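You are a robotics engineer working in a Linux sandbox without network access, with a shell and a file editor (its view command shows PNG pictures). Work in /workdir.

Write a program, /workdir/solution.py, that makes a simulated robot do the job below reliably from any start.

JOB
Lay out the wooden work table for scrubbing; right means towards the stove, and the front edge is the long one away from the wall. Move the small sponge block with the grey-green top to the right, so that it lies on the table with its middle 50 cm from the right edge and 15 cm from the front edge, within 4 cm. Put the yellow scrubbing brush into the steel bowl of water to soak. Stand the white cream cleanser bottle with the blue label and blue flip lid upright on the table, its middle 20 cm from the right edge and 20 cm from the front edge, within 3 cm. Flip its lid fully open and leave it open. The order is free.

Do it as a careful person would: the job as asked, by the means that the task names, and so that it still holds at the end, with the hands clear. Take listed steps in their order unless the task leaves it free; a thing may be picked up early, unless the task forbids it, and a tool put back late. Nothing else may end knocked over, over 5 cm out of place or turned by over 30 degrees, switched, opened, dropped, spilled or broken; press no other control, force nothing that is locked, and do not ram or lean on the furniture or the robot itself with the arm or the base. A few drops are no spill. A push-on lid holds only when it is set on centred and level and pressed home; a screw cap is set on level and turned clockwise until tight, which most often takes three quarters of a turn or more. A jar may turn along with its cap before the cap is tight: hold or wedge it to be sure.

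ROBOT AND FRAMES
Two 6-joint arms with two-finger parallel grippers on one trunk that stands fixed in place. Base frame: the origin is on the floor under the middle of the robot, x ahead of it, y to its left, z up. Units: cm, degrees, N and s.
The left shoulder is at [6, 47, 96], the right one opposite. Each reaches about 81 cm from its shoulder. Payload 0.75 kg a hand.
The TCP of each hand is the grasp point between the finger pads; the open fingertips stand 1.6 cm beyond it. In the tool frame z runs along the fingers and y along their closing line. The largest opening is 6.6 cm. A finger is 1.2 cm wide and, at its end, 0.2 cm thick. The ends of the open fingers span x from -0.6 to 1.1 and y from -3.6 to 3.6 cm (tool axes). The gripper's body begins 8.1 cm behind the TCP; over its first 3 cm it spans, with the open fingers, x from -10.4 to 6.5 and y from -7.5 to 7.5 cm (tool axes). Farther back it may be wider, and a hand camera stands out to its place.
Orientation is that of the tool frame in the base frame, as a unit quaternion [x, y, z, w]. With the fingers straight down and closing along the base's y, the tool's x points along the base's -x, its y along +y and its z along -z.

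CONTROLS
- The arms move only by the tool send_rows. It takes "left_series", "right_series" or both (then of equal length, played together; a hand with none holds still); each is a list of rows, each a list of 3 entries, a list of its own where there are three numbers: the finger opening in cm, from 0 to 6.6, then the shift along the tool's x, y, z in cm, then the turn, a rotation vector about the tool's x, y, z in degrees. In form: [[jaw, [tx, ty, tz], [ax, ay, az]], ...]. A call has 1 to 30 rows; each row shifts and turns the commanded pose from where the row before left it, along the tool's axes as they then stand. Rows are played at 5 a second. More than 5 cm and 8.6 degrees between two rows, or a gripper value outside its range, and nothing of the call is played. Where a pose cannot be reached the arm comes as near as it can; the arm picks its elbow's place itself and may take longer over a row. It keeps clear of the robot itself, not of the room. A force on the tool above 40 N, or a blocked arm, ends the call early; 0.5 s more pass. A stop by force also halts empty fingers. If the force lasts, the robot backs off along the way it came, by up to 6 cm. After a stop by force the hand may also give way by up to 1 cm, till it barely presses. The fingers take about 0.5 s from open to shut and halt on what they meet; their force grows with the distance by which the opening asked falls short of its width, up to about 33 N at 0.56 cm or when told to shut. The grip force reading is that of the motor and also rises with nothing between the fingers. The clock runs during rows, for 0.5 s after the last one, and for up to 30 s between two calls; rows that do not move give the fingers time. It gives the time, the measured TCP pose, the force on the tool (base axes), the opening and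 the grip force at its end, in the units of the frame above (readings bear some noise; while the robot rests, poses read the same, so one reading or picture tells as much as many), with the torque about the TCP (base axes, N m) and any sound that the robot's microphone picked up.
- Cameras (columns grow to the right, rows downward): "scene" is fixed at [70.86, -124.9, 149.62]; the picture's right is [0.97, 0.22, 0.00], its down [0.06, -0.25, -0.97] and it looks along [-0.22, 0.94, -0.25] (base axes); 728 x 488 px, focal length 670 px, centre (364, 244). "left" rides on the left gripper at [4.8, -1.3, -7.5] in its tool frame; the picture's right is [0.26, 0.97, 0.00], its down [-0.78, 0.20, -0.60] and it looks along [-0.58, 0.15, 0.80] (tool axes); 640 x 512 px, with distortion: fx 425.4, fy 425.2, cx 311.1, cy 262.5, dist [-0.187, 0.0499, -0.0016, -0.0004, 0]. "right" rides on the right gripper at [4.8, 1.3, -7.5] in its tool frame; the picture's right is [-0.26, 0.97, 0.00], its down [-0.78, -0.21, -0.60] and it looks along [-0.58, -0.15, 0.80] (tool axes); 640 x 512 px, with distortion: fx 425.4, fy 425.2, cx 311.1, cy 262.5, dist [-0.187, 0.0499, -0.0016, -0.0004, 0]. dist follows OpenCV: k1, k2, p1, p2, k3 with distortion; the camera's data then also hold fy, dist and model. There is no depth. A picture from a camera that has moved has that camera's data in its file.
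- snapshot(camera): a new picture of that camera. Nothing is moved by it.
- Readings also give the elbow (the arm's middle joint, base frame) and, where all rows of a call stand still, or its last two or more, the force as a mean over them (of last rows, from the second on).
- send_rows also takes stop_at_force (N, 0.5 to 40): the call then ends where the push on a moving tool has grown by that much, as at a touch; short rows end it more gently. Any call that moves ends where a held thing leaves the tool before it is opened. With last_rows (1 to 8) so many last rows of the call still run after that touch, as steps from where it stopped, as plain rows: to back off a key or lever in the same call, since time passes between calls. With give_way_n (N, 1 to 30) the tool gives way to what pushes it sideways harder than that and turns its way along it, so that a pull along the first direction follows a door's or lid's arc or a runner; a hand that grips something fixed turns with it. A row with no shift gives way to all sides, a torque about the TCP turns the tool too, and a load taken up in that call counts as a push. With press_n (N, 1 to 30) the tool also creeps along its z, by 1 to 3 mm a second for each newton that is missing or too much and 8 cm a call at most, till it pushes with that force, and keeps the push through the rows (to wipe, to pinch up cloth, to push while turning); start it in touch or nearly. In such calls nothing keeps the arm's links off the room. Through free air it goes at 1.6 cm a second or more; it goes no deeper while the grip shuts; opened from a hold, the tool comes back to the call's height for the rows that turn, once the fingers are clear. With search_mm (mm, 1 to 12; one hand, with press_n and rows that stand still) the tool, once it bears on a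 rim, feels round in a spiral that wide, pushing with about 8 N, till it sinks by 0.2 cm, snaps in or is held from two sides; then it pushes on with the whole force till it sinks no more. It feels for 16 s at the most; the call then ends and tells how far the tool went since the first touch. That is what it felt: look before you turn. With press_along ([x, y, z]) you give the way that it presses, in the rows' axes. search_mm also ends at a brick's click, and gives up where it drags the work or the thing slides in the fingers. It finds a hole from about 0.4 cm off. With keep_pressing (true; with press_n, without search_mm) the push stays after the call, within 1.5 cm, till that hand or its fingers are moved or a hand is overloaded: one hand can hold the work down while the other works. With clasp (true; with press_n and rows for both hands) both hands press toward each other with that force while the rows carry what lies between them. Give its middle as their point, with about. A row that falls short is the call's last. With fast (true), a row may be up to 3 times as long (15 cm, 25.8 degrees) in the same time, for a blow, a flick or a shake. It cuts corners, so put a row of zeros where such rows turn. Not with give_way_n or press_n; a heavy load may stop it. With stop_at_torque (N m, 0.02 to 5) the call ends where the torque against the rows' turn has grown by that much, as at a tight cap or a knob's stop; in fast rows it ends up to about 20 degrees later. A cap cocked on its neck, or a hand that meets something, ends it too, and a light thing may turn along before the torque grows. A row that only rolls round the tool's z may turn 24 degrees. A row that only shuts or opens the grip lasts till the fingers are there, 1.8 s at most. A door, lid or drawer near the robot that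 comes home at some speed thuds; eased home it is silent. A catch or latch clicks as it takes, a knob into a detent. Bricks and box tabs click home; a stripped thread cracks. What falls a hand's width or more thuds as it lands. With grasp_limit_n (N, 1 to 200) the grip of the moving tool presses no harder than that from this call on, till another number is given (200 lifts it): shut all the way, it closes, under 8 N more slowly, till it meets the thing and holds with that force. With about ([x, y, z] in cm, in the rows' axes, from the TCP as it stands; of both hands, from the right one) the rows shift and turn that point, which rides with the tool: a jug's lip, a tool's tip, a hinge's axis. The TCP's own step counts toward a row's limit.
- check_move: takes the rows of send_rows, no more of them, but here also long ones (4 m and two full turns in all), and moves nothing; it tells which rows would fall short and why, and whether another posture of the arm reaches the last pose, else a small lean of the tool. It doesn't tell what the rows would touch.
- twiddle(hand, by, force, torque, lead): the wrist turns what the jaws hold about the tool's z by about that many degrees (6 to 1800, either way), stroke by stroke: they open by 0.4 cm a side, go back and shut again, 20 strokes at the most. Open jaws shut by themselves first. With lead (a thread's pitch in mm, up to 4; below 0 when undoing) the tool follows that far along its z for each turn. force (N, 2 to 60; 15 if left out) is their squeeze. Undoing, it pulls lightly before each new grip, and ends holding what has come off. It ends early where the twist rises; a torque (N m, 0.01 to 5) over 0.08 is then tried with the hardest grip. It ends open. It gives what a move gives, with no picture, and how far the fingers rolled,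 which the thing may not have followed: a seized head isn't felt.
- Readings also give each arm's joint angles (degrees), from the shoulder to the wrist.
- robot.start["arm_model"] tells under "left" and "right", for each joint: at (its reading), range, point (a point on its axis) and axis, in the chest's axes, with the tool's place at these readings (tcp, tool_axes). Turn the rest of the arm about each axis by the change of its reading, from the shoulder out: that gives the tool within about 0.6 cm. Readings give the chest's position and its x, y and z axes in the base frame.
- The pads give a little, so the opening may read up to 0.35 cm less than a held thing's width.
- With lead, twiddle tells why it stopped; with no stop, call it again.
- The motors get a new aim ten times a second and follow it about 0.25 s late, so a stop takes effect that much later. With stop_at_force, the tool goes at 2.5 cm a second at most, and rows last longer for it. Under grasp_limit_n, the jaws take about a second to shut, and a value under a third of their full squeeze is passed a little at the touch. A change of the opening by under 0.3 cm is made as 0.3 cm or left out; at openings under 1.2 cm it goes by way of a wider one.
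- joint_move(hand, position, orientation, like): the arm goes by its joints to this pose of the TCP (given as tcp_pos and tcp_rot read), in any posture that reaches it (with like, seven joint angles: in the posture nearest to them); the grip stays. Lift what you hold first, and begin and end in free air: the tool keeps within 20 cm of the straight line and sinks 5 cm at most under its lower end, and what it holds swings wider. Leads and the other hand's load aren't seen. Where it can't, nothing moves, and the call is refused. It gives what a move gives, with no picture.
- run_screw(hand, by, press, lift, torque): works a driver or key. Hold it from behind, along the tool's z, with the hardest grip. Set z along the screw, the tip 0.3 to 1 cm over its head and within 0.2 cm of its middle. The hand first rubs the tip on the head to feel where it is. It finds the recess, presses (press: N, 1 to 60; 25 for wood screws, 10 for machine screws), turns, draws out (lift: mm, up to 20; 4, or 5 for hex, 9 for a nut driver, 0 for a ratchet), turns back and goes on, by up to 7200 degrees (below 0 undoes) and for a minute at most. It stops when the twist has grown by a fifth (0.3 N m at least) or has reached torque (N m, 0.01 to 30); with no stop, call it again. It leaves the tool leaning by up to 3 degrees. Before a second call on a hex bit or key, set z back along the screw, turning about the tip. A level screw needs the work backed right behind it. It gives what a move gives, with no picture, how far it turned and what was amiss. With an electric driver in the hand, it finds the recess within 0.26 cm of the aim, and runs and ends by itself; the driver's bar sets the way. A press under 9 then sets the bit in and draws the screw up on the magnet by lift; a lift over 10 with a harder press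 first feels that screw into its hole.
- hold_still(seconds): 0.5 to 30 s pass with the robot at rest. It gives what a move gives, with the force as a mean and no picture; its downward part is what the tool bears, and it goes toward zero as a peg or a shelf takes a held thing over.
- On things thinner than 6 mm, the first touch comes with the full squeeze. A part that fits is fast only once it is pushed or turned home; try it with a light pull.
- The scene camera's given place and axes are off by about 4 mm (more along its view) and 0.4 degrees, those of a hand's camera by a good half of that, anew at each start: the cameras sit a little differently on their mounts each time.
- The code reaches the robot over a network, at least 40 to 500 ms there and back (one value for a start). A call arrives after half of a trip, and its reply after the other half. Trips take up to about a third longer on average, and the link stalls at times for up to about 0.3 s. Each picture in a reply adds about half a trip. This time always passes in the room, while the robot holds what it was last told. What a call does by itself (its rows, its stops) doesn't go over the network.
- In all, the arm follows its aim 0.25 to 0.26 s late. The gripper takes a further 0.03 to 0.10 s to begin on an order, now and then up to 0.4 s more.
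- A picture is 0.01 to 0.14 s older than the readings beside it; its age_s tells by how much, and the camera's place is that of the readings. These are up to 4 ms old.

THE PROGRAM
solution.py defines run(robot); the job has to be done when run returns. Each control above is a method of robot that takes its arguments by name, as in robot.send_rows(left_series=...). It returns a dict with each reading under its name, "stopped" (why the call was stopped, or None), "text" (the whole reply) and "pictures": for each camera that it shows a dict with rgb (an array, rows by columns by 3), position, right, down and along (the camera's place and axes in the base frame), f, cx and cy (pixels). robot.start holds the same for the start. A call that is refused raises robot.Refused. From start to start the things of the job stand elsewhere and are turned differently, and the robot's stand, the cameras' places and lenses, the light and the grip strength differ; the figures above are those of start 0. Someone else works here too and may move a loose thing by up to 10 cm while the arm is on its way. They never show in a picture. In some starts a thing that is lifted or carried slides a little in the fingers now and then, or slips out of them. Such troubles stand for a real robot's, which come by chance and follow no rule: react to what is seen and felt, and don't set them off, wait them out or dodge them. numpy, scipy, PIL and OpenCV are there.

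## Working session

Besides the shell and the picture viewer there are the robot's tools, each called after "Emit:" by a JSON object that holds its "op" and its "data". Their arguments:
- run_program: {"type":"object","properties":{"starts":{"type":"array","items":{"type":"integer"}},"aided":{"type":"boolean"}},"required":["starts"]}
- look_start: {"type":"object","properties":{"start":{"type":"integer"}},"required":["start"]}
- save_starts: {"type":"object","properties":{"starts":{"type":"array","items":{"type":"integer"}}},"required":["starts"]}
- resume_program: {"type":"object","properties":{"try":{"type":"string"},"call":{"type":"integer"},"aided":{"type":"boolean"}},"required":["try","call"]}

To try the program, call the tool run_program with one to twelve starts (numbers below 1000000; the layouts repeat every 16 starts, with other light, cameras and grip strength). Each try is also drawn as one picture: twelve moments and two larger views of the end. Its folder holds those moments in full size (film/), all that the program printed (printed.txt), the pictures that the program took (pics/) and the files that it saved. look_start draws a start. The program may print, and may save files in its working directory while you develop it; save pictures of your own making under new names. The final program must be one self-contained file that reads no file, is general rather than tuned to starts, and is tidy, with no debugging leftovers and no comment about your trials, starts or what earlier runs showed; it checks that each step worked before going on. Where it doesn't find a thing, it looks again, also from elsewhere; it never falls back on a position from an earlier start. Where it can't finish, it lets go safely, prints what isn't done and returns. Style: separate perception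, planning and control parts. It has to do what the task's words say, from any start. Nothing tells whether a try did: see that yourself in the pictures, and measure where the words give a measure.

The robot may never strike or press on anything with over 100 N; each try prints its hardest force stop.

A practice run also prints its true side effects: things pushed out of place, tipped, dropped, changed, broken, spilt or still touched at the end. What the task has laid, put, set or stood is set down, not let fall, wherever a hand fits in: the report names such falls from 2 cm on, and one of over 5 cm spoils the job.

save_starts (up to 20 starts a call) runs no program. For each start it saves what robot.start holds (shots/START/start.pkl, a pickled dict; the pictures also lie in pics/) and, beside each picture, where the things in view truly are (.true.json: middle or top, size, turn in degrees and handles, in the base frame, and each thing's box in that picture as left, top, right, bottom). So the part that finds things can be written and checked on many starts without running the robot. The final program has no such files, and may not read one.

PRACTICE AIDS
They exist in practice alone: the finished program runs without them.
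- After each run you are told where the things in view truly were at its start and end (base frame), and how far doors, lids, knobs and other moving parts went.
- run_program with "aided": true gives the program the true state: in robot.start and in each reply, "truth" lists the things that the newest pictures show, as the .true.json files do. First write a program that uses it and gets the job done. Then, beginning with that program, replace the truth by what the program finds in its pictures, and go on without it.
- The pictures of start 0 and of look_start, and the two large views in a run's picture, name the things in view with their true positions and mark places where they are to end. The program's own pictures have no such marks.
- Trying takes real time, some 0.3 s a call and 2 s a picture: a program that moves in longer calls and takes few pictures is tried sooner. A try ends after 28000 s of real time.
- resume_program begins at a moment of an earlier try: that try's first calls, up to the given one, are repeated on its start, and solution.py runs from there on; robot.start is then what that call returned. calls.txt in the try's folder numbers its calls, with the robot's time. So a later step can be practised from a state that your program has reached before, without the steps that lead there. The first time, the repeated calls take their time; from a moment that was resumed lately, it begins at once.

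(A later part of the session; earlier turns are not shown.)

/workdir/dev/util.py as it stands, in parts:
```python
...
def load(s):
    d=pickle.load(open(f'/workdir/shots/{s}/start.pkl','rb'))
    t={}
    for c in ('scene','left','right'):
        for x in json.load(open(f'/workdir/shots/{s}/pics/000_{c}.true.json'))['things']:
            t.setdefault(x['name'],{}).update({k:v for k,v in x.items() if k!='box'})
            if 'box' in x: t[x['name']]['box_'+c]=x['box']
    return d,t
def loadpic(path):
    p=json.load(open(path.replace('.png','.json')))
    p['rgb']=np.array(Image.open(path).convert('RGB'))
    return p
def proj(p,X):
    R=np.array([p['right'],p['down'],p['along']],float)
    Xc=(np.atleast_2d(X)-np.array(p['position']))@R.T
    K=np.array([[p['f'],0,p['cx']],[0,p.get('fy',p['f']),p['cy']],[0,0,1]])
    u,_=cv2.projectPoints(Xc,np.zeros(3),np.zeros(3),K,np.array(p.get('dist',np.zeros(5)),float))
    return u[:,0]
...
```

View /workdir/pics/a.png

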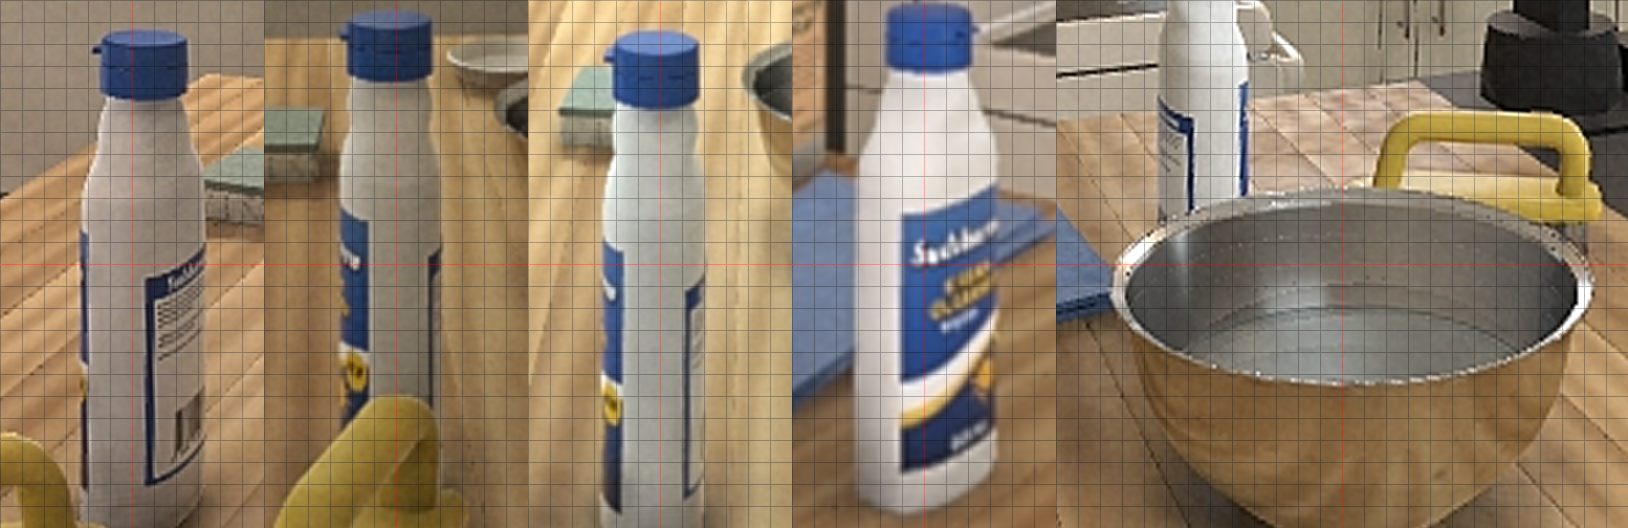

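```bash
mkdir -p /workdir/dev/src && cd /workdir/dev/src && cat > a_geometry.py <<'EOF'
"""Lay out the work table for scrubbing: brush into the bowl, cleanser stood open, sponge moved.

The parts, in order: geometry and shapes, perception, planning, control, and the job itself.
Lengths are in cm and angles in degrees; a pose is a 4 x 4 matrix in the robot's base frame.
"""
import itertools
from dataclasses import dataclass

import cv2
import numpy as np
from scipy.optimize import least_squares
from scipy.spatial import ConvexHull, cKDTree
from scipy.spatial.transform import Rotation

# ======================================================================================
# Geometry and shapes
# ======================================================================================

TABLE_HEIGHT = 90.0
FULL_OPENING = 6.6
UP = np.array([0.0, 0.0, 1.0])


def turn(x=0.0, y=0.0, z=0.0):
    """The rotation matrix of a rotation vector."""
    return cv2.Rodrigues(np.radians([x, y, z]))[0]


def rotation_vector(rotation):
    return Rotation.from_matrix(rotation).as_rotvec(degrees=True)


def frame(position=(0, 0, 0), rotation=np.eye(3)):
    pose = np.eye(4)
    pose[:3, :3], pose[:3, 3] = rotation, position
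    return pose


def apply(pose, points):
    return np.asarray(points, float) @ pose[:3, :3].T + pose[:3, 3]


def shifted(pose, shift):
    return frame(pose[:3, 3] + shift, pose[:3, :3])


def facing(heading, pitch, roll=0.0):
    """Tool axes for fingers that point along a heading, pitched down from level and rolled."""
    return turn(z=heading) @ turn(y=90 + pitch) @ turn(z=roll)


def heading_of(vector):
    return np.degrees(np.arctan2(vector[1], vector[0]))


def tilt_of(pose):
    return np.degrees(np.arccos(np.clip(pose[2, 2], -1, 1)))


def apart(pose, other):
    """The level distance between two poses."""
    return np.linalg.norm((pose - other)[:2, 3])


def on_table(x, y, heading=0.0):
    return frame([x, y, TABLE_HEIGHT], turn(z=heading))


def line(start, end, step=1.0):
    """Poses along a straight line, both ends included."""
    shift, twist = (end - start)[:3, 3], rotation_vector(end[:3, :3] @ start[:3, :3].T)
    count = int(max(np.linalg.norm(shift), np.linalg.norm(twist) / 3) / step) + 2
    return [frame(start[:3, 3] + s * shift, turn(*(s * twist)) @ start[:3, :3]) for s in np.linspace(0, 1, count)]


def box(xs, ys, zs):
    return np.array(list(itertools.product(xs, ys, zs)), float)


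def oval(z, rx, ry, power=2.0, count=32):
    """Points round a level superellipse."""
    angles = np.arange(count) * 2 * np.pi / count
    unit = np.c_[np.cos(angles), np.sin(angles)]
    return np.c_[np.sign(unit) * np.abs(unit) ** (2 / power) * [rx, ry], np.full(count, z)]


def loft(sections):
    """The convex parts between neighbouring cross-sections."""
    return [np.r_[a, b] for a, b in zip(sections, sections[1:])]


def skin(parts, spacing=1.0):
    """Points spread over the surfaces of convex parts."""
    points = []
    for part in parts:
        for corners in part[ConvexHull(part).simplices]:
            count = int(np.ptp(corners, axis=0).max() / spacing * 1.5) + 1
            weights = [(i, j, count - i - j) for i in range(count + 1) for j in range(count + 1 - i)]
            points.append(np.array(weights) @ corners / count)
    points = np.concatenate(points)
    return points[np.unique(np.round(points / spacing), axis=0, return_index=True)[1]]


def finger_parts(opening):
    finger = np.r_[box((-0.5, 0.9), (0, 0.25), [1.6]), box((-0.9, 2.2), (0, 3.8), [-4.0, -6.5])]
    return [(finger + [0, opening / 2, 0]) * [1, sign, 1] for sign in (1, -1)]


GRIPPER_PARTS = [box((-3, 3.5), (-7.5, 7.5), (-11.1, -7.5)),  # the rail of the fingers
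                 box((3, 6.5), (-3, 3), (-11, -7)),  # the hand camera
                 box((-13, -3), (-2.8, 2.8), (-15.5, -9)),  # the bracket opposite
                 box((-3, 3), (-3, 3), (-22, -11))]  # the wrist


@dataclass(eq=False)
class Kind:
    """What a thing looks like, in a frame of its own that sits under its middle."""
    name: str
    layers: dict  # colour -> the convex parts that show it; the first colour is searched for
    spot: tuple  # height and radius of the patch of that first colour
    solid: np.ndarray  # surface points, to keep clear of
    headings: tuple  # headings to begin a fit from


def _brush():
    outline = [(-8.15, 1.5), (-7.4, 2.3), (3.5, 3.15), (5.0, 2.9), (7.7, 0.9), (8.15, 0.2)]

    def slab(heights):
        return np.concatenate([box([x], (-y, y), heights) for x, y in outline])

    arch = [(-6.4, 3.6, -90, 0.9, 1.2), (-6.2, 6.2, -70, 0.95, 1.3), (-4.6, 7.3, -10, 1.05, 1.4),
            (2.6, 7.3, 10, 1.05, 1.4), (4.3, 6.2, 60, 0.95, 1.3), (5.3, 3.6, 90, 0.9, 1.2)]
    handle = loft([apply(frame([x, 0, z], turn(y=lean + 90)), oval(0, thick, wide, count=12))
                   for x, z, lean, thick, wide in arch])
    return Kind("brush", {"yellow": [slab((2.4, 3.6))] + handle}, (4.5, 4.5),
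                skin([slab((0, 3.6))] + handle), tuple(range(0, 360, 20)))


def _sponge():
    return Kind("sponge", {"green": [box((-4.55, 4.55), (-2.9, 2.9), (2.25, 2.7))]}, (2.6, 3.2),
                skin([box((-4.55, 4.55), (-2.9, 2.9), (0, 2.7))]), tuple(range(0, 180, 15)))


def _bowl():
    heights = np.linspace(0, 10, 14)
    radii = np.interp(heights, [0, 1.5, 4, 8, 9.6, 10], [4.7, 6.5, 8.4, 10, 10.3, 11])
    shell = np.concatenate([oval(z, r, r, count=64) for z, r in zip(heights, radii)])
    return Kind("bowl", {"grey": [oval(10, 10.9, 10.9, count=48)]}, (10, 10), shell, (0,))


# The bottle's x runs from the lid's thumb tab to its hinge.
HINGE = np.array([2.0, 0.0, 20.7])
COLLAR = np.r_[oval(19.1, 1.9, 1.9), oval(20.5, 1.9, 1.9)]
LID = [np.r_[oval(20.5, 1.9, 1.9), oval(21.4, 1.9, 1.9)], box((-2.35, -1.5), (-0.6, 0.6), (20.6, 20.9))]


def lid_parts(angle):
    return [(part - HINGE) @ turn(y=angle).T + HINGE for part in LID]


def _bottle(lid_angle):
    body = [np.r_[oval(0.1, 2.0, 3.7, 2.5), oval(0.7, 2.3, 4.0, 2.5), oval(14.8, 2.3, 4.0, 2.5),
                  oval(16.0, 2.15, 3.6, 2.4), oval(19.0, 1.7, 1.7)]]
    cap = [COLLAR] + lid_parts(lid_angle)
    return Kind("bottle", {"blue": cap, "not wood": body + cap}, (20.5, 2.2), skin(body + cap),
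                tuple(range(0, 360, 30)))


BRUSH, SPONGE, BOWL, BOTTLE, OPEN_BOTTLE = _brush(), _sponge(), _bowl(), _bottle(0), _bottle(150)


EOF
cat > b_perception.py <<'EOF'
# ======================================================================================
# Perception
# ======================================================================================

SEARCH_AREA = ((15.0, 90.0), (-55.0, 75.0))  # the x and y that the hands can work in
MAP_STEP = 0.4


def grown(mask, pixels):
    return cv2.dilate(mask.astype(np.uint8), np.ones((2 * pixels + 1,) * 2, np.uint8)) > 0


def shrunk(mask, pixels):
    return ~grown(~mask, pixels)


def border(mask):
    """The columns and rows of a mask's rim."""
    inner = cv2.erode(mask.astype(np.uint8), cv2.getStructuringElement(cv2.MORPH_CROSS, (3, 3))) > 0
    return np.argwhere(mask & ~inner)[:, ::-1]


class View:
    """One picture, straightened to a pinhole camera and sorted into colours.

    A hand's camera is turned by some degrees from where it is read, about the TCP. `skew` holds
    the part of that turn that has been measured, and `doubt` the size of what is left of it.
    """

    def __init__(self, picture, tint=None, tool=None, opening=FULL_OPENING):
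        self.read_origin = np.array(picture["position"], float)
        self.read_axes = np.array([picture["right"], picture["down"], picture["along"]], float)
        self.pivot = self.read_origin if tool is None else tool[:3, 3]
        self.doubt = 0.4 if tool is None else 3.5
        self.set_skew(np.eye(3))
        self._straighten(picture)
        if tool is not None:
            self.hidden |= grown(self.draw([apply(tool, part) for part in finger_parts(opening)]), 11)
        self._sort_colours(tint)

    def _straighten(self, picture):
        rgb = np.asarray(picture["rgb"])
        height, width = rgb.shape[:2]
        pad = 50 if "dist" in picture else 0
        self.focal, self.centre = picture["f"], np.array([picture["cx"], picture["cy"]]) + pad
        lens = np.array([[self.focal, 0, picture["cx"]], [0, picture.get("fy", self.focal), picture["cy"]], [0, 0, 1]])
        pinhole = np.array([[self.focal, 0, self.centre[0]], [0, self.focal, self.centre[1]], [0, 0, 1]])
        cols, rows = cv2.initUndistortRectifyMap(lens, np.array(picture.get("dist", np.zeros(5)), float), None,
                                                 pinhole, (width + 2 * pad, height + 2 * pad), cv2.CV_32FC1)
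        self.rgb = cv2.remap(rgb, cols, rows, cv2.INTER_LINEAR, borderMode=cv2.BORDER_REPLICATE)
        self.hidden = (cols < 1) | (rows < 1) | (cols > width - 2) | (rows > height - 2)

    def _sort_colours(self, tint):
        """Colours are judged against the table's own tint, which takes out the cast of light and camera."""
        logs = np.log(cv2.GaussianBlur(self.rgb.astype(np.float32), (0, 0), 0.9) + 3)
        red, blue, light = logs[..., 0] - logs[..., 1], logs[..., 2] - logs[..., 1], logs[..., 1]
        self.levels = self.on_level(np.dstack(np.meshgrid(*map(np.arange, red.shape[::-1]))), TABLE_HEIGHT)
        woody = (self.rgb.max(2) > 80) & (np.abs(red - 0.27) < 0.19) & (np.abs(blue + 0.45) < 0.2)
        woody &= in_search_area(self.levels) & ~self.hidden
        self.tint = np.array([0.26, -0.42, 4.85]) if tint is None else tint
        if woody.sum() > 20000:
            self.tint = np.median(np.c_[red[woody], blue[woody], light[woody]], axis=0)
        red, cool, light = red - self.tint[0], blue - self.tint[1], light - self.tint[2]
        green, lit = -(red + 0.72 * cool), logs.max(2) > np.log(45)
        colours = {"yellow": (green > 0.17) & (cool < -0.08) & lit,
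                   "green": (green > 0.05) & (cool > 0.15) & (cool < 0.45) & lit,
                   "blue": (cool > 0.62) & lit,
                   "grey": (cool > 0.17) & (cool < 0.55),
                   "not wood": (cool > 0.18) | (green > 0.17),
                   "wood": (np.abs(cool) < 0.16) & (np.abs(green) < 0.1) & (red < 0.12) & (light > -0.42)}
        self.masks = {name: grown(shrunk(grown(mask, 1), 2), 1) & ~self.hidden for name, mask in colours.items()}

    def set_skew(self, skew):
        self.skew = skew
        self.axes = self.read_axes @ skew.T
        self.origin = self.pivot + skew @ (self.read_origin - self.pivot)

    def project(self, points):
        local = (points - self.origin) @ self.axes.T
        return self.centre + self.focal * local[..., :2] / np.maximum(local[..., 2:], 0.5)

    def rays(self, pixels):
        slopes = (np.asarray(pixels, float) - self.centre) / self.focal
        return np.concatenate([slopes, np.ones_like(slopes[..., :1])], axis=-1) @ self.axes

    def on_level(self, pixels, height):
        rays = self.rays(pixels)
        return self.origin + rays * ((height - self.origin[2]) / np.minimum(rays[..., 2:], -1e-3))

    def pixels_per_cm(self, point):
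        return self.focal / max((point - self.origin) @ self.axes[2], 4.0)

    def draw(self, parts):
        canvas = np.zeros(self.hidden.shape, np.uint8)
        for part in parts:
            corners = (8 * self.project(part)).clip(-4e4, 4e4).astype(np.int32)
            cv2.fillConvexPoly(canvas, cv2.convexHull(corners), 1, shift=3)
        return canvas > 0

    def edges(self, colour):
        """The rim of a colour, but for where it only runs into something that hides it."""
        points = border(self.masks[colour])
        return points[~grown(self.hidden, 2)[points[:, 1], points[:, 0]]].astype(float)

    def sample(self, colour, points):
        """At each point in space: 1 where the colour shows, 0 where it doesn't, and whether it is in sight."""
        cols, rows = np.moveaxis(self.project(points).astype(np.float32), -1, 0)
        shows, sight = (cv2.remap(mask.astype(np.float32), cols, rows, cv2.INTER_LINEAR)
                        for mask in (self.masks[colour], ~self.hidden))
        ahead = (points - self.origin) @ self.axes[2] > 1
        return shows * ahead, sight * ahead

    def align_with_grain(self, grain, stiff_axis):
        """Measure the skew from the table's grain, whose true direction is known.

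        The grain says nothing of turns about itself; there it helps that the arm errs little about
        the axis of its shoulder and elbow.
        """
        wood = shrunk(self.masks["wood"], 7) & in_search_area(self.levels)
        shade = cv2.GaussianBlur(self.rgb[..., 1].astype(np.float32), (0, 0), 1.2)
        across, down = cv2.Sobel(shade, -1, 1, 0), cv2.Sobel(shade, -1, 0, 1)
        rows, cols = 6 * np.argwhere(wood[::6, ::6]).T
        a, b, c = (cv2.GaussianBlur(product * wood, (0, 0), 5)[rows, cols]
                   for product in (across * across, across * down, down * down))
        clear = np.hypot(2 * b, a - c) > 0.8 * (a + c) + 1e-6
        pixels, angles = np.c_[cols, rows][clear], 0.5 * np.arctan2(2 * b, a - c)[clear]
        if len(pixels) < 500:
            return
        normals = np.cross(self.rays(pixels), self.rays(pixels + np.c_[-np.sin(angles), np.cos(angles)]))
        normals /= np.linalg.norm(normals, axis=1, keepdims=True)

        def misfit(skew):
            slant = np.degrees(normals @ turn(*skew).T @ grain)
            return np.r_[softened(slant / 1.5) * np.sqrt(60 / len(slant)), skew / 3.5, skew @ stiff_axis / 0.8]

        self.set_skew(turn(*least_squares(misfit, np.zeros(3)).x))
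        self.doubt = 1.2


def in_search_area(points):
    (x0, x1), (y0, y1) = SEARCH_AREA
    return (points[..., 0] > x0) & (points[..., 0] < x1) & (points[..., 1] > y0) & (points[..., 1] < y1)


def softened(errors):
    """Residuals whose squares sum to a Cauchy loss, so that outliers count for little."""
    return np.sign(errors) * np.sqrt(np.log1p(errors ** 2))


def beyond_outline(view, parts, pixels):
    """How far each pixel lies outside the outline that convex parts have together (inside: below 0)."""
    distances = []
    for part in parts:
        corners = view.project(part)
        corners = corners[cv2.convexHull(corners.astype(np.float32), returnPoints=False)[:, 0]]
        sides = np.roll(corners, -1, axis=0) - corners
        normals = sides[:, ::-1] * [1, -1] / (np.linalg.norm(sides, axis=1, keepdims=True) + 1e-9)
        distances.append((pixels @ normals.T - (corners * normals).sum(1)).max(1))
    return np.min(distances, axis=0) + 0.5


@dataclass
class Sighting:
    pose: np.ndarray
    score: float  # 0 to 1: how well the shape, at this pose, explains the picture
    skew: np.ndarray  # the view's skew, as refined by the fit


RESTING = (8.0, 8.0, 0.5, 0.3, 0.3, 60.0)  # how far a thing may be from a guess: x, y, z, and turns about them
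LOOSE = (3.0, 3.0, 3.0, 20.0, 20.0, 30.0)


def match(view, layers, pose):
    """How well coloured parts at a pose fill their colours and meet those colours' rims."""
    scores = []
    for colour, parts in layers.items():
        parts = [apply(pose, part) for part in parts]
        whole = view.draw(parts)
        visible, rim, edges = whole & ~view.hidden, border(whole), view.edges(colour)
        rim = rim[~grown(view.hidden, 2)[rim[:, 1], rim[:, 0]]]
        if len(rim) < 25 or len(edges) == 0:
            continue
        scale = view.pixels_per_cm(parts[0].mean(0))
        met = cKDTree(edges).query(rim)[0] < 1.5 + 0.2 * scale
        in_sight = min(1.0, 3 * len(rim) / cv2.arcLength(cv2.convexHull(
            view.project(np.concatenate(parts)).astype(np.float32)), True))
        scores.append(view.masks[colour][visible].mean() * met.mean() * in_sight)
    return float(np.mean(scores)) if scores else 0.0


def fit(view, layers, guess, freedom=RESTING, reach=3.0):
    """Shift and turn a shape, and within its doubt the view, till its outline lies on the colours' rims."""
    skew = view.skew
    middle = np.concatenate([part for parts in layers.values() for part in parts]).mean(0)
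    anchor = apply(guess, middle)
    scale = view.pixels_per_cm(anchor)
    spreads = np.r_[freedom, [view.doubt] * 3]
    edges = {colour: view.edges(colour) for colour in layers}

    def pose_at(state):
        view.set_skew(turn(*state[6:]) @ skew)
        return frame(anchor + state[:3], turn(*state[3:6]) @ guess[:3, :3]) @ frame(-middle)

    def distances(state, colour, pixels):
        pose = pose_at(state)
        return beyond_outline(view, [apply(pose, part) for part in layers[colour]], pixels)

    state = np.zeros(9)
    for gate in (reach, reach / 2, 0.8, 0.45):
        near = {colour: pixels[np.abs(distances(state, colour, pixels)) < gate * scale + 2]
                for colour, pixels in edges.items() if len(pixels)}
        near = {colour: pixels[::len(pixels) // 150 + 1] for colour, pixels in near.items() if len(pixels) > 15}
        if not near:
            break

        def misfit(state):
            parts = [softened(distances(state, colour, pixels) / (gate * scale / 5 + 0.5)) * np.sqrt(60 / len(pixels))
                     for colour, pixels in near.items()]
            return np.concatenate(parts + [state / spreads])

        state = least_squares(misfit, state, x_scale=np.minimum(spreads, [1] * 3 + [5] * 6), max_nfev=15).x
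    pose = pose_at(state)
    sighting = Sighting(pose, match(view, layers, pose), view.skew)
    view.set_skew(skew)
    return sighting


def map_grid(xs, ys, height):
    return np.dstack(np.meshgrid(np.arange(*xs, MAP_STEP), np.arange(*ys, MAP_STEP), height, indexing="ij"))


def patches(view, colour, height, radius, count=4):
    """The places, at a height over the table, where a round patch of a colour stands out most."""
    grid = map_grid(*SEARCH_AREA, TABLE_HEIGHT + height)
    shows, sight = view.sample(colour, grid)

    def share(size):
        disc = cv2.getStructuringElement(cv2.MORPH_ELLIPSE, (2 * int(size / MAP_STEP) + 1,) * 2).astype(np.float32)
        return cv2.filter2D(shows, -1, disc) / np.maximum(cv2.filter2D(sight, -1, disc), 0.5 * disc.sum())

    strength = cv2.GaussianBlur(share(radius) - 0.8 * share(1.6 * radius), (0, 0), 2)
    found = []
    while len(found) < count and strength.max() > 0.08:
        found.append(grid[np.unravel_index(strength.argmax(), strength.shape)])
        strength[np.linalg.norm(grid - found[-1], axis=2) < 1.5 * radius + 2] = 0
    return found


def detect(view, kind, rest=np.eye(4)):
    """The best sighting of a thing anywhere in a view, lying on the table in a given way; or None."""
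    colour, parts = next(iter(kind.layers.items()))
    guesses = []
    for spot in patches(view, colour, *kind.spot):
        poses = [on_table(*spot[:2], heading) @ rest for heading in kind.headings]
        filled = [view.masks[colour][view.draw([apply(pose, part) for part in parts])].sum() for pose in poses]
        guesses += [poses[i] for i in np.argsort(filled)[::-1][:2]]
    best = max((fit(view, kind.layers, guess) for guess in guesses), key=lambda s: s.score, default=None)
    if best is None:
        return None
    if len(kind.headings) > 1:
        turned = [frame(best.pose[:3, 3], turn(z=angle) @ best.pose[:3, :3]) for angle in (60, 120, 180)]
        best = max([best] + [fit(view, kind.layers, guess) for guess in turned], key=lambda s: s.score)
    return best if in_search_area(best.pose[:3, 3]) else None


EOF
cat > ../build.sh <<'EOF'
#!/bin/sh
cd /workdir/dev && cat src/[a-z]_*.py > sol.py
EOF
chmod +x ../build.sh; cd ..; ./build.sh; cat > t1.py <<'EOF'
from sol import *
import glob,json,time,sys
from util import loadpic,montage
np.set_printoptions(precision=1, suppress=True, linewidth=200)
def tr(run): return {t['name']:t for t in json.load(open(f'{run}/truth.json'))}
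def mkview(f,tint=None,jaw=6.6,align=True):
    p=loadpic(f); cam=f.split('_')[-1][:-4]
    if cam=='scene': return View(p,tint)
    sg=1 if cam=='right' else -1
    Rt=np.array([[-0.256*sg,0.967,0],[-0.776,-0.205*sg,-0.596],[-0.577,-0.152*sg,0.802]])
    R=np.array([p['right'],p['down'],p['along']]).T@Rt; T=frame(np.array(p['position'])-R@[4.78,1.22*sg,-7.55],R)
    v=View(p,tint,T,jaw); v.tool=T
    w=T[:3,3]-20*T[:3,2]-[6,-47*sg,96]; a=np.radians(heading_of(w))
    if align: v.align_with_grain(np.array([0,1.,0]),np.array([-np.sin(a),np.cos(a),0]))
    return v
def outline(im,v,layers,pose,col=(255,0,0)):
    for parts in layers.values():
        b=border(v.draw([apply(pose,p) for p in parts])); im[b[:,1],b[:,0]]=col
NAMES={'brush':'scrubbing brush','sponge':'white scrub sponge','bowl':'steel mixing bowl','bottle':'cream cleanser'}
if __name__=='__main__':
  for cam,i in [(a.split(':')[0],int(a.split(':')[1])) for a in sys.argv[1:]]:
    print(cam,i); t0=time.time()
    for s in (0,1,2,3,5,6,9,10,11,12,14,15):
        run=f'../runs/004_start{s}'; T=tr(run)
        v=mkview(sorted(glob.glob(f'{run}/pics/*_{cam}.png'))[i]); out=f'{s:2d} '
        for k in (BRUSH,BOTTLE,BOWL,SPONGE):
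            t=T[NAMES[k.name]]; d=detect(v,k)
            if d is None or d.score<0.15: out+=f'| {k.name[:3]} -{" "*20}'; continue
            yaw={'sponge':85,'bottle':0}.get(k.name,t.get('yaw')); m=360 if k is BRUSH else 180
            e=d.pose[:2,3]-t['centre'][:2]; dy=(heading_of(d.pose[:,0])-yaw+m/2)%m-m/2
            out+=f'| {k.name[:3]} {d.score:.2f} {e[0]:5.1f} {e[1]:5.1f} {0 if k is BOWL else dy:4.0f}'
        print(out)
    print('time',(time.time()-t0)/12)
EOF
python3 t1.py scene:0 right:2 left:2
```

```text
scene 0
 0 | bru 0.87  -0.6   1.2   -0| bot 0.81  -0.8   2.6   15| bow 0.86  -0.1  -1.2    0| spo 0.72  -0.6  -1.3   13
 1 | bru 0.55   0.3   0.0   -5| bot 0.67   0.1   1.0    9| bow 0.93  -0.1   1.2    0| spo 0.96   0.2  -0.2   -1
 2 | bru 0.96   0.1  -0.4    1| bot 0.83  -0.1   1.0  -10| bow 0.82  -0.5  -1.8    0| spo 0.90  -0.1  -1.1   -0
 3 | bru 0.93  -0.3   0.8   -1| bot 0.82  -0.1   5.9   -3| bow 0.77  -2.2  -6.2    0| spo 0.89  -0.3   4.6    1
 5 | bru 0.96   0.0  -0.6    0| bot 0.81  -0.5   0.0   -8| bow 0.32   3.3  -1.4    0| spo 0.71  -0.4   0.3   -1
 6 | bru 0.91   0.5  -2.5   -1| bot 0.87  -0.6   0.1    2| bow 0.84  -0.6  -1.5    0| spo 0.87  -0.6  -2.1    1
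 9 | bru 0.51   0.5   1.9   -3| bot 0.71  -0.0  -1.1  -24| bow 0.97  -0.2   1.2    0| spo 0.97   0.1   0.7   -0
10 | bru 0.86   0.6  -1.2   -3| bot 0.76  -0.8   1.6   -1| bow 0.85  -0.1  -1.8    0| spo 0.60  -1.6   3.7   -1
11 | bru 0.86   0.3  -0.6   -1| bot 0.75  -0.1  -0.1   -4| bow 0.75   0.3  -1.6    0| spo 0.57   0.4   0.7   -1
12 | bru 0.92  -0.6  -0.3   -0| bot 0.81  -0.4  -1.0   -3| bow 0.67  -0.7  -2.6    0| spo 0.71  -1.6   2.7    1
14 | bru 0.30  -6.5  -8.7  -30| bot 0.31   0.7   4.2  -72| bow 0.79   0.0   1.1    0| spo 0.95  -1.5  -1.0    1
15 | bru 0.81   0.5  -0.0   -4| bot 0.76   0.2   1.0   -2| bow 0.73   2.3  -7.2    0| spo 0.72  -0.9   4.6   -0
time 7.157143155733745
right 2
 0 | bru 0.97  -0.2  -0.2    2| bot 0.93  -1.3  -0.2    2| bow 0.26 -28.3 -72.0    0| spo 0.45  -2.4  -0.7    1
 1 | bru 0.99  -0.8  -0.2    2| bot 0.96  -1.5  -0.9    3| bow 0.25 -15.9 -74.3    0| spo -                    
 2 | bru 0.98  -0.7  -0.9    2| bot 0.92  -0.9  -0.8    2| bow 0.91  -1.5  -0.1    0| spo -                    
 3 | bru 0.96  -0.5   0.4    2| bot 0.95  -0.7  -0.0    2| bow 0.92  -2.3   0.2    0| spo 0.96  -2.2  -0.0    1
 5 | bru 0.98  -1.1   0.2    1| bot 0.96  -1.3  -0.6    3| bow 0.99  -2.0  -0.5    0| spo -                    
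 6 | bru 0.98  -0.8  -0.5    1| bot 0.93  -1.5  -0.4    2| bow 0.26 -28.6 -66.2    0| spo 0.35  -3.3   0.0    3
 9 | bru 0.98  -0.1  -0.3    2| bot 0.95  -0.6  -0.6    2| bow 0.98  -1.8  -0.5    0| spo 0.49  -2.7  -2.0    2
10 | bru 0.98  -0.8  -0.5    2| bot 0.96  -1.4  -0.2    3| bow 0.98  -2.1   0.5    0| spo 0.96  -2.4   1.3    1
11 | bru -                    | bot 0.87  -1.0  -0.3    4| bow 0.80  -1.4  -0.1    0| spo -                    
12 | bru 0.98  -1.1   1.0    2| bot 0.92  -1.6  -0.0    4| bow 0.99  -1.9   0.4    0| spo 0.44  -3.2   1.5    3
14 | bru -                    | bot 0.93  -1.3  -0.6    3| bow 0.99  -2.0  -0.4    0| spo -                    
15 | bru 0.96  -0.5   0.2    2| bot 0.95  -0.8  -0.8    2| bow 0.95  -2.4  -1.1    0| spo 0.96  -2.2  -2.4    1
time 5.393583536148071
left 2
 0 | bru 0.47   0.7  -1.5  153| bot 0.54  -1.2   6.8    9| bow 0.99  -0.2   0.6    0| spo 0.97  -2.1  -0.2    1
 1 | bru -                    | bot 0.76   0.6   0.8   36| bow 0.99   0.1   0.6    0| spo 0.97  -1.5   0.6    2
 2 | bru -                    | bot 0.95   1.3   0.7    1| bow 0.99   0.1   0.4    0| spo 0.98  -0.5  -0.5    2
 3 | bru 0.45   0.6   0.0    3| bot 0.89   1.1   1.0    1| bow 0.99  -0.3   1.0    0| spo 0.97  -1.4   0.1    2
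 5 | bru 0.55   2.5  -2.9  173| bot 0.90   0.7   1.2    0| bow 0.99  -0.4   0.4    0| spo 0.97  -1.3  -0.7    1
 6 | bru -                    | bot 0.95   0.6   1.4    2| bow 0.99  -0.3   1.3    0| spo 0.97  -1.4   0.1    2
 9 | bru -                    | bot 0.98   0.8   0.3   -0| bow 0.99  -0.6   0.5    0| spo 0.98   0.2  -0.8    3
10 | bru -                    | bot 0.54   1.4   1.0   -1| bow 0.98   0.0   0.8    0| spo 0.96  -1.2   0.1    2
11 | bru -                    | bot 0.96   1.2   1.2    1| bow 0.99   0.1   0.6    0| spo 0.97  -1.8  -0.3    2
12 | bru 0.42   1.8 -10.8  146| bot 0.58   0.4   2.4    3| bow 0.99  -0.1   0.6    0| spo 0.97  -0.7  -0.2    2
14 | bru 0.58   3.4  -4.0   -0| bot 0.53   0.6   0.5    0| bow 0.99   0.0   0.5    0| spo 0.97  -0.0  -0.5    2
15 | bru 0.26  -3.6   1.7  138| bot 0.58   0.7   1.1   -1| bow 0.99  -0.6   0.7    0| spo 0.96  -0.2  -0.0    2
time 4.703167458375295
```

```bash
cd /workdir/dev; cat build.sh; cat src/a_geometry.py
```

```text
#!/bin/sh
cd /workdir/dev && cat src/[a-z]_*.py > sol.py
"""Lay out the work table for scrubbing: brush into the bowl, cleanser stood open, sponge moved.

The parts, in order: geometry and shapes, perception, planning, control, and the job itself.
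Lengths are in cm and angles in degrees; a pose is a 4 x 4 matrix in the robot's base frame.
"""
import itertools
from dataclasses import dataclass

import cv2
import numpy as np
from scipy.optimize import least_squares
from scipy.spatial import ConvexHull, cKDTree
from scipy.spatial.transform import Rotation

# ======================================================================================
# Geometry and shapes
# ======================================================================================

TABLE_HEIGHT = 90.0
FULL_OPENING = 6.6
UP = np.array([0.0, 0.0, 1.0])


def turn(x=0.0, y=0.0, z=0.0):
    """The rotation matrix of a rotation vector."""
    return cv2.Rodrigues(np.radians([x, y, z]))[0]


def rotation_vector(rotation):
    return Rotation.from_matrix(rotation).as_rotvec(degrees=True)


def frame(position=(0, 0, 0), rotation=np.eye(3)):
    pose = np.eye(4)
    pose[:3, :3], pose[:3, 3] = rotation, position
    return pose


def apply(pose, points):
    return np.asarray(points, float) @ pose[:3, :3].T + pose[:3, 3]


def shifted(pose, shift):
    return frame(pose[:3, 3] + shift, pose[:3, :3])


def facing(heading, pitch, roll=0.0):
    """Tool axes for fingers that point along a heading, pitched down from level and rolled."""
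    return turn(z=heading) @ turn(y=90 + pitch) @ turn(z=roll)


def heading_of(vector):
    return np.degrees(np.arctan2(vector[1], vector[0]))


def tilt_of(pose):
    return np.degrees(np.arccos(np.clip(pose[2, 2], -1, 1)))


def apart(pose, other):
    """The level distance between two poses."""
    return np.linalg.norm((pose - other)[:2, 3])


def on_table(x, y, heading=0.0):
    return frame([x, y, TABLE_HEIGHT], turn(z=heading))


def line(start, end, step=1.0):
    """Poses along a straight line, both ends included."""
    shift, twist = (end - start)[:3, 3], rotation_vector(end[:3, :3] @ start[:3, :3].T)
    count = int(max(np.linalg.norm(shift), np.linalg.norm(twist) / 3) / step) + 2
    return [frame(start[:3, 3] + s * shift, turn(*(s * twist)) @ start[:3, :3]) for s in np.linspace(0, 1, count)]


def box(xs, ys, zs):
    return np.array(list(itertools.product(xs, ys, zs)), float)


def oval(z, rx, ry, power=2.0, count=32):
    """Points round a level superellipse."""
    angles = np.arange(count) * 2 * np.pi / count
    unit = np.c_[np.cos(angles), np.sin(angles)]
    return np.c_[np.sign(unit) * np.abs(unit) ** (2 / power) * [rx, ry], np.full(count, z)]


def loft(sections):
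    """The convex parts between neighbouring cross-sections."""
    return [np.r_[a, b] for a, b in zip(sections, sections[1:])]


def skin(parts, spacing=1.0):
    """Points spread over the surfaces of convex parts."""
    points = []
    for part in parts:
        for corners in part[ConvexHull(part).simplices]:
            count = int(np.ptp(corners, axis=0).max() / spacing * 1.5) + 1
            weights = [(i, j, count - i - j) for i in range(count + 1) for j in range(count + 1 - i)]
            points.append(np.array(weights) @ corners / count)
    points = np.concatenate(points)
    return points[np.unique(np.round(points / spacing), axis=0, return_index=True)[1]]


def finger_parts(opening):
    finger = np.r_[box((-0.5, 0.9), (0, 0.25), [1.6]), box((-0.9, 2.2), (0, 3.8), [-4.0, -6.5])]
    return [(finger + [0, opening / 2, 0]) * [1, sign, 1] for sign in (1, -1)]


GRIPPER_PARTS = [box((-3, 3.5), (-7.5, 7.5), (-11.1, -7.5)),  # the rail of the fingers
                 box((3, 6.5), (-3, 3), (-11, -7)),  # the hand camera
                 box((-13, -3), (-2.8, 2.8), (-15.5, -9)),  # the bracket opposite
                 box((-3, 3), (-3, 3), (-22, -11))]  # the wrist


@dataclass(eq=False)
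class Kind:
    """What a thing looks like, in a frame of its own that sits under its middle."""
    name: str
    layers: dict  # colour -> the convex parts that show it; the first colour is searched for
    spot: tuple  # height and radius of the patch of that first colour
    solid: np.ndarray  # surface points, to keep clear of
    headings: tuple  # headings to begin a fit from


def _brush():
    outline = [(-8.15, 1.5), (-7.4, 2.3), (3.5, 3.15), (5.0, 2.9), (7.7, 0.9), (8.15, 0.2)]

    def slab(heights):
        return np.concatenate([box([x], (-y, y), heights) for x, y in outline])

    arch = [(-6.4, 3.6, -90, 0.9, 1.2), (-6.2, 6.2, -70, 0.95, 1.3), (-4.6, 7.3, -10, 1.05, 1.4),
            (2.6, 7.3, 10, 1.05, 1.4), (4.3, 6.2, 60, 0.95, 1.3), (5.3, 3.6, 90, 0.9, 1.2)]
    handle = loft([apply(frame([x, 0, z], turn(y=lean + 90)), oval(0, thick, wide, count=12))
                   for x, z, lean, thick, wide in arch])
    return Kind("brush", {"yellow": [slab((2.4, 3.6))] + handle}, (4.5, 4.5),
                skin([slab((0, 3.6))] + handle), tuple(range(0, 360, 20)))


def _sponge():
    return Kind("sponge", {"green": [box((-4.55, 4.55), (-2.9, 2.9), (2.25, 2.7))]}, (2.6, 3.2),
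                skin([box((-4.55, 4.55), (-2.9, 2.9), (0, 2.7))]), tuple(range(0, 180, 15)))


def _bowl():
    heights = np.linspace(0, 10, 14)
    radii = np.interp(heights, [0, 1.5, 4, 8, 9.6, 10], [4.7, 6.5, 8.4, 10, 10.3, 11])
    shell = np.concatenate([oval(z, r, r, count=64) for z, r in zip(heights, radii)])
    return Kind("bowl", {"grey": [oval(10, 10.9, 10.9, count=48)]}, (10, 10), shell, (0,))


# The bottle's x runs from the lid's thumb tab to its hinge.
HINGE = np.array([2.0, 0.0, 20.7])
COLLAR = np.r_[oval(19.1, 1.9, 1.9), oval(20.5, 1.9, 1.9)]
LID = [np.r_[oval(20.5, 1.9, 1.9), oval(21.4, 1.9, 1.9)], box((-2.35, -1.5), (-0.6, 0.6), (20.6, 20.9))]


def lid_parts(angle):
    return [(part - HINGE) @ turn(y=angle).T + HINGE for part in LID]


def _bottle(lid_angle):
    body = [np.r_[oval(0.1, 2.0, 3.7, 2.5), oval(0.7, 2.3, 4.0, 2.5), oval(14.8, 2.3, 4.0, 2.5),
                  oval(16.0, 2.15, 3.6, 2.4), oval(19.0, 1.7, 1.7)]]
    cap = [COLLAR] + lid_parts(lid_angle)
    return Kind("bottle", {"blue": cap, "not wood": body + cap}, (20.5, 2.2), skin(body + cap),
                tuple(range(0, 360, 30)))


BRUSH, SPONGE, BOWL, BOTTLE, OPEN_BOTTLE = _brush(), _sponge(), _bowl(), _bottle(0), _bottle(150)
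```

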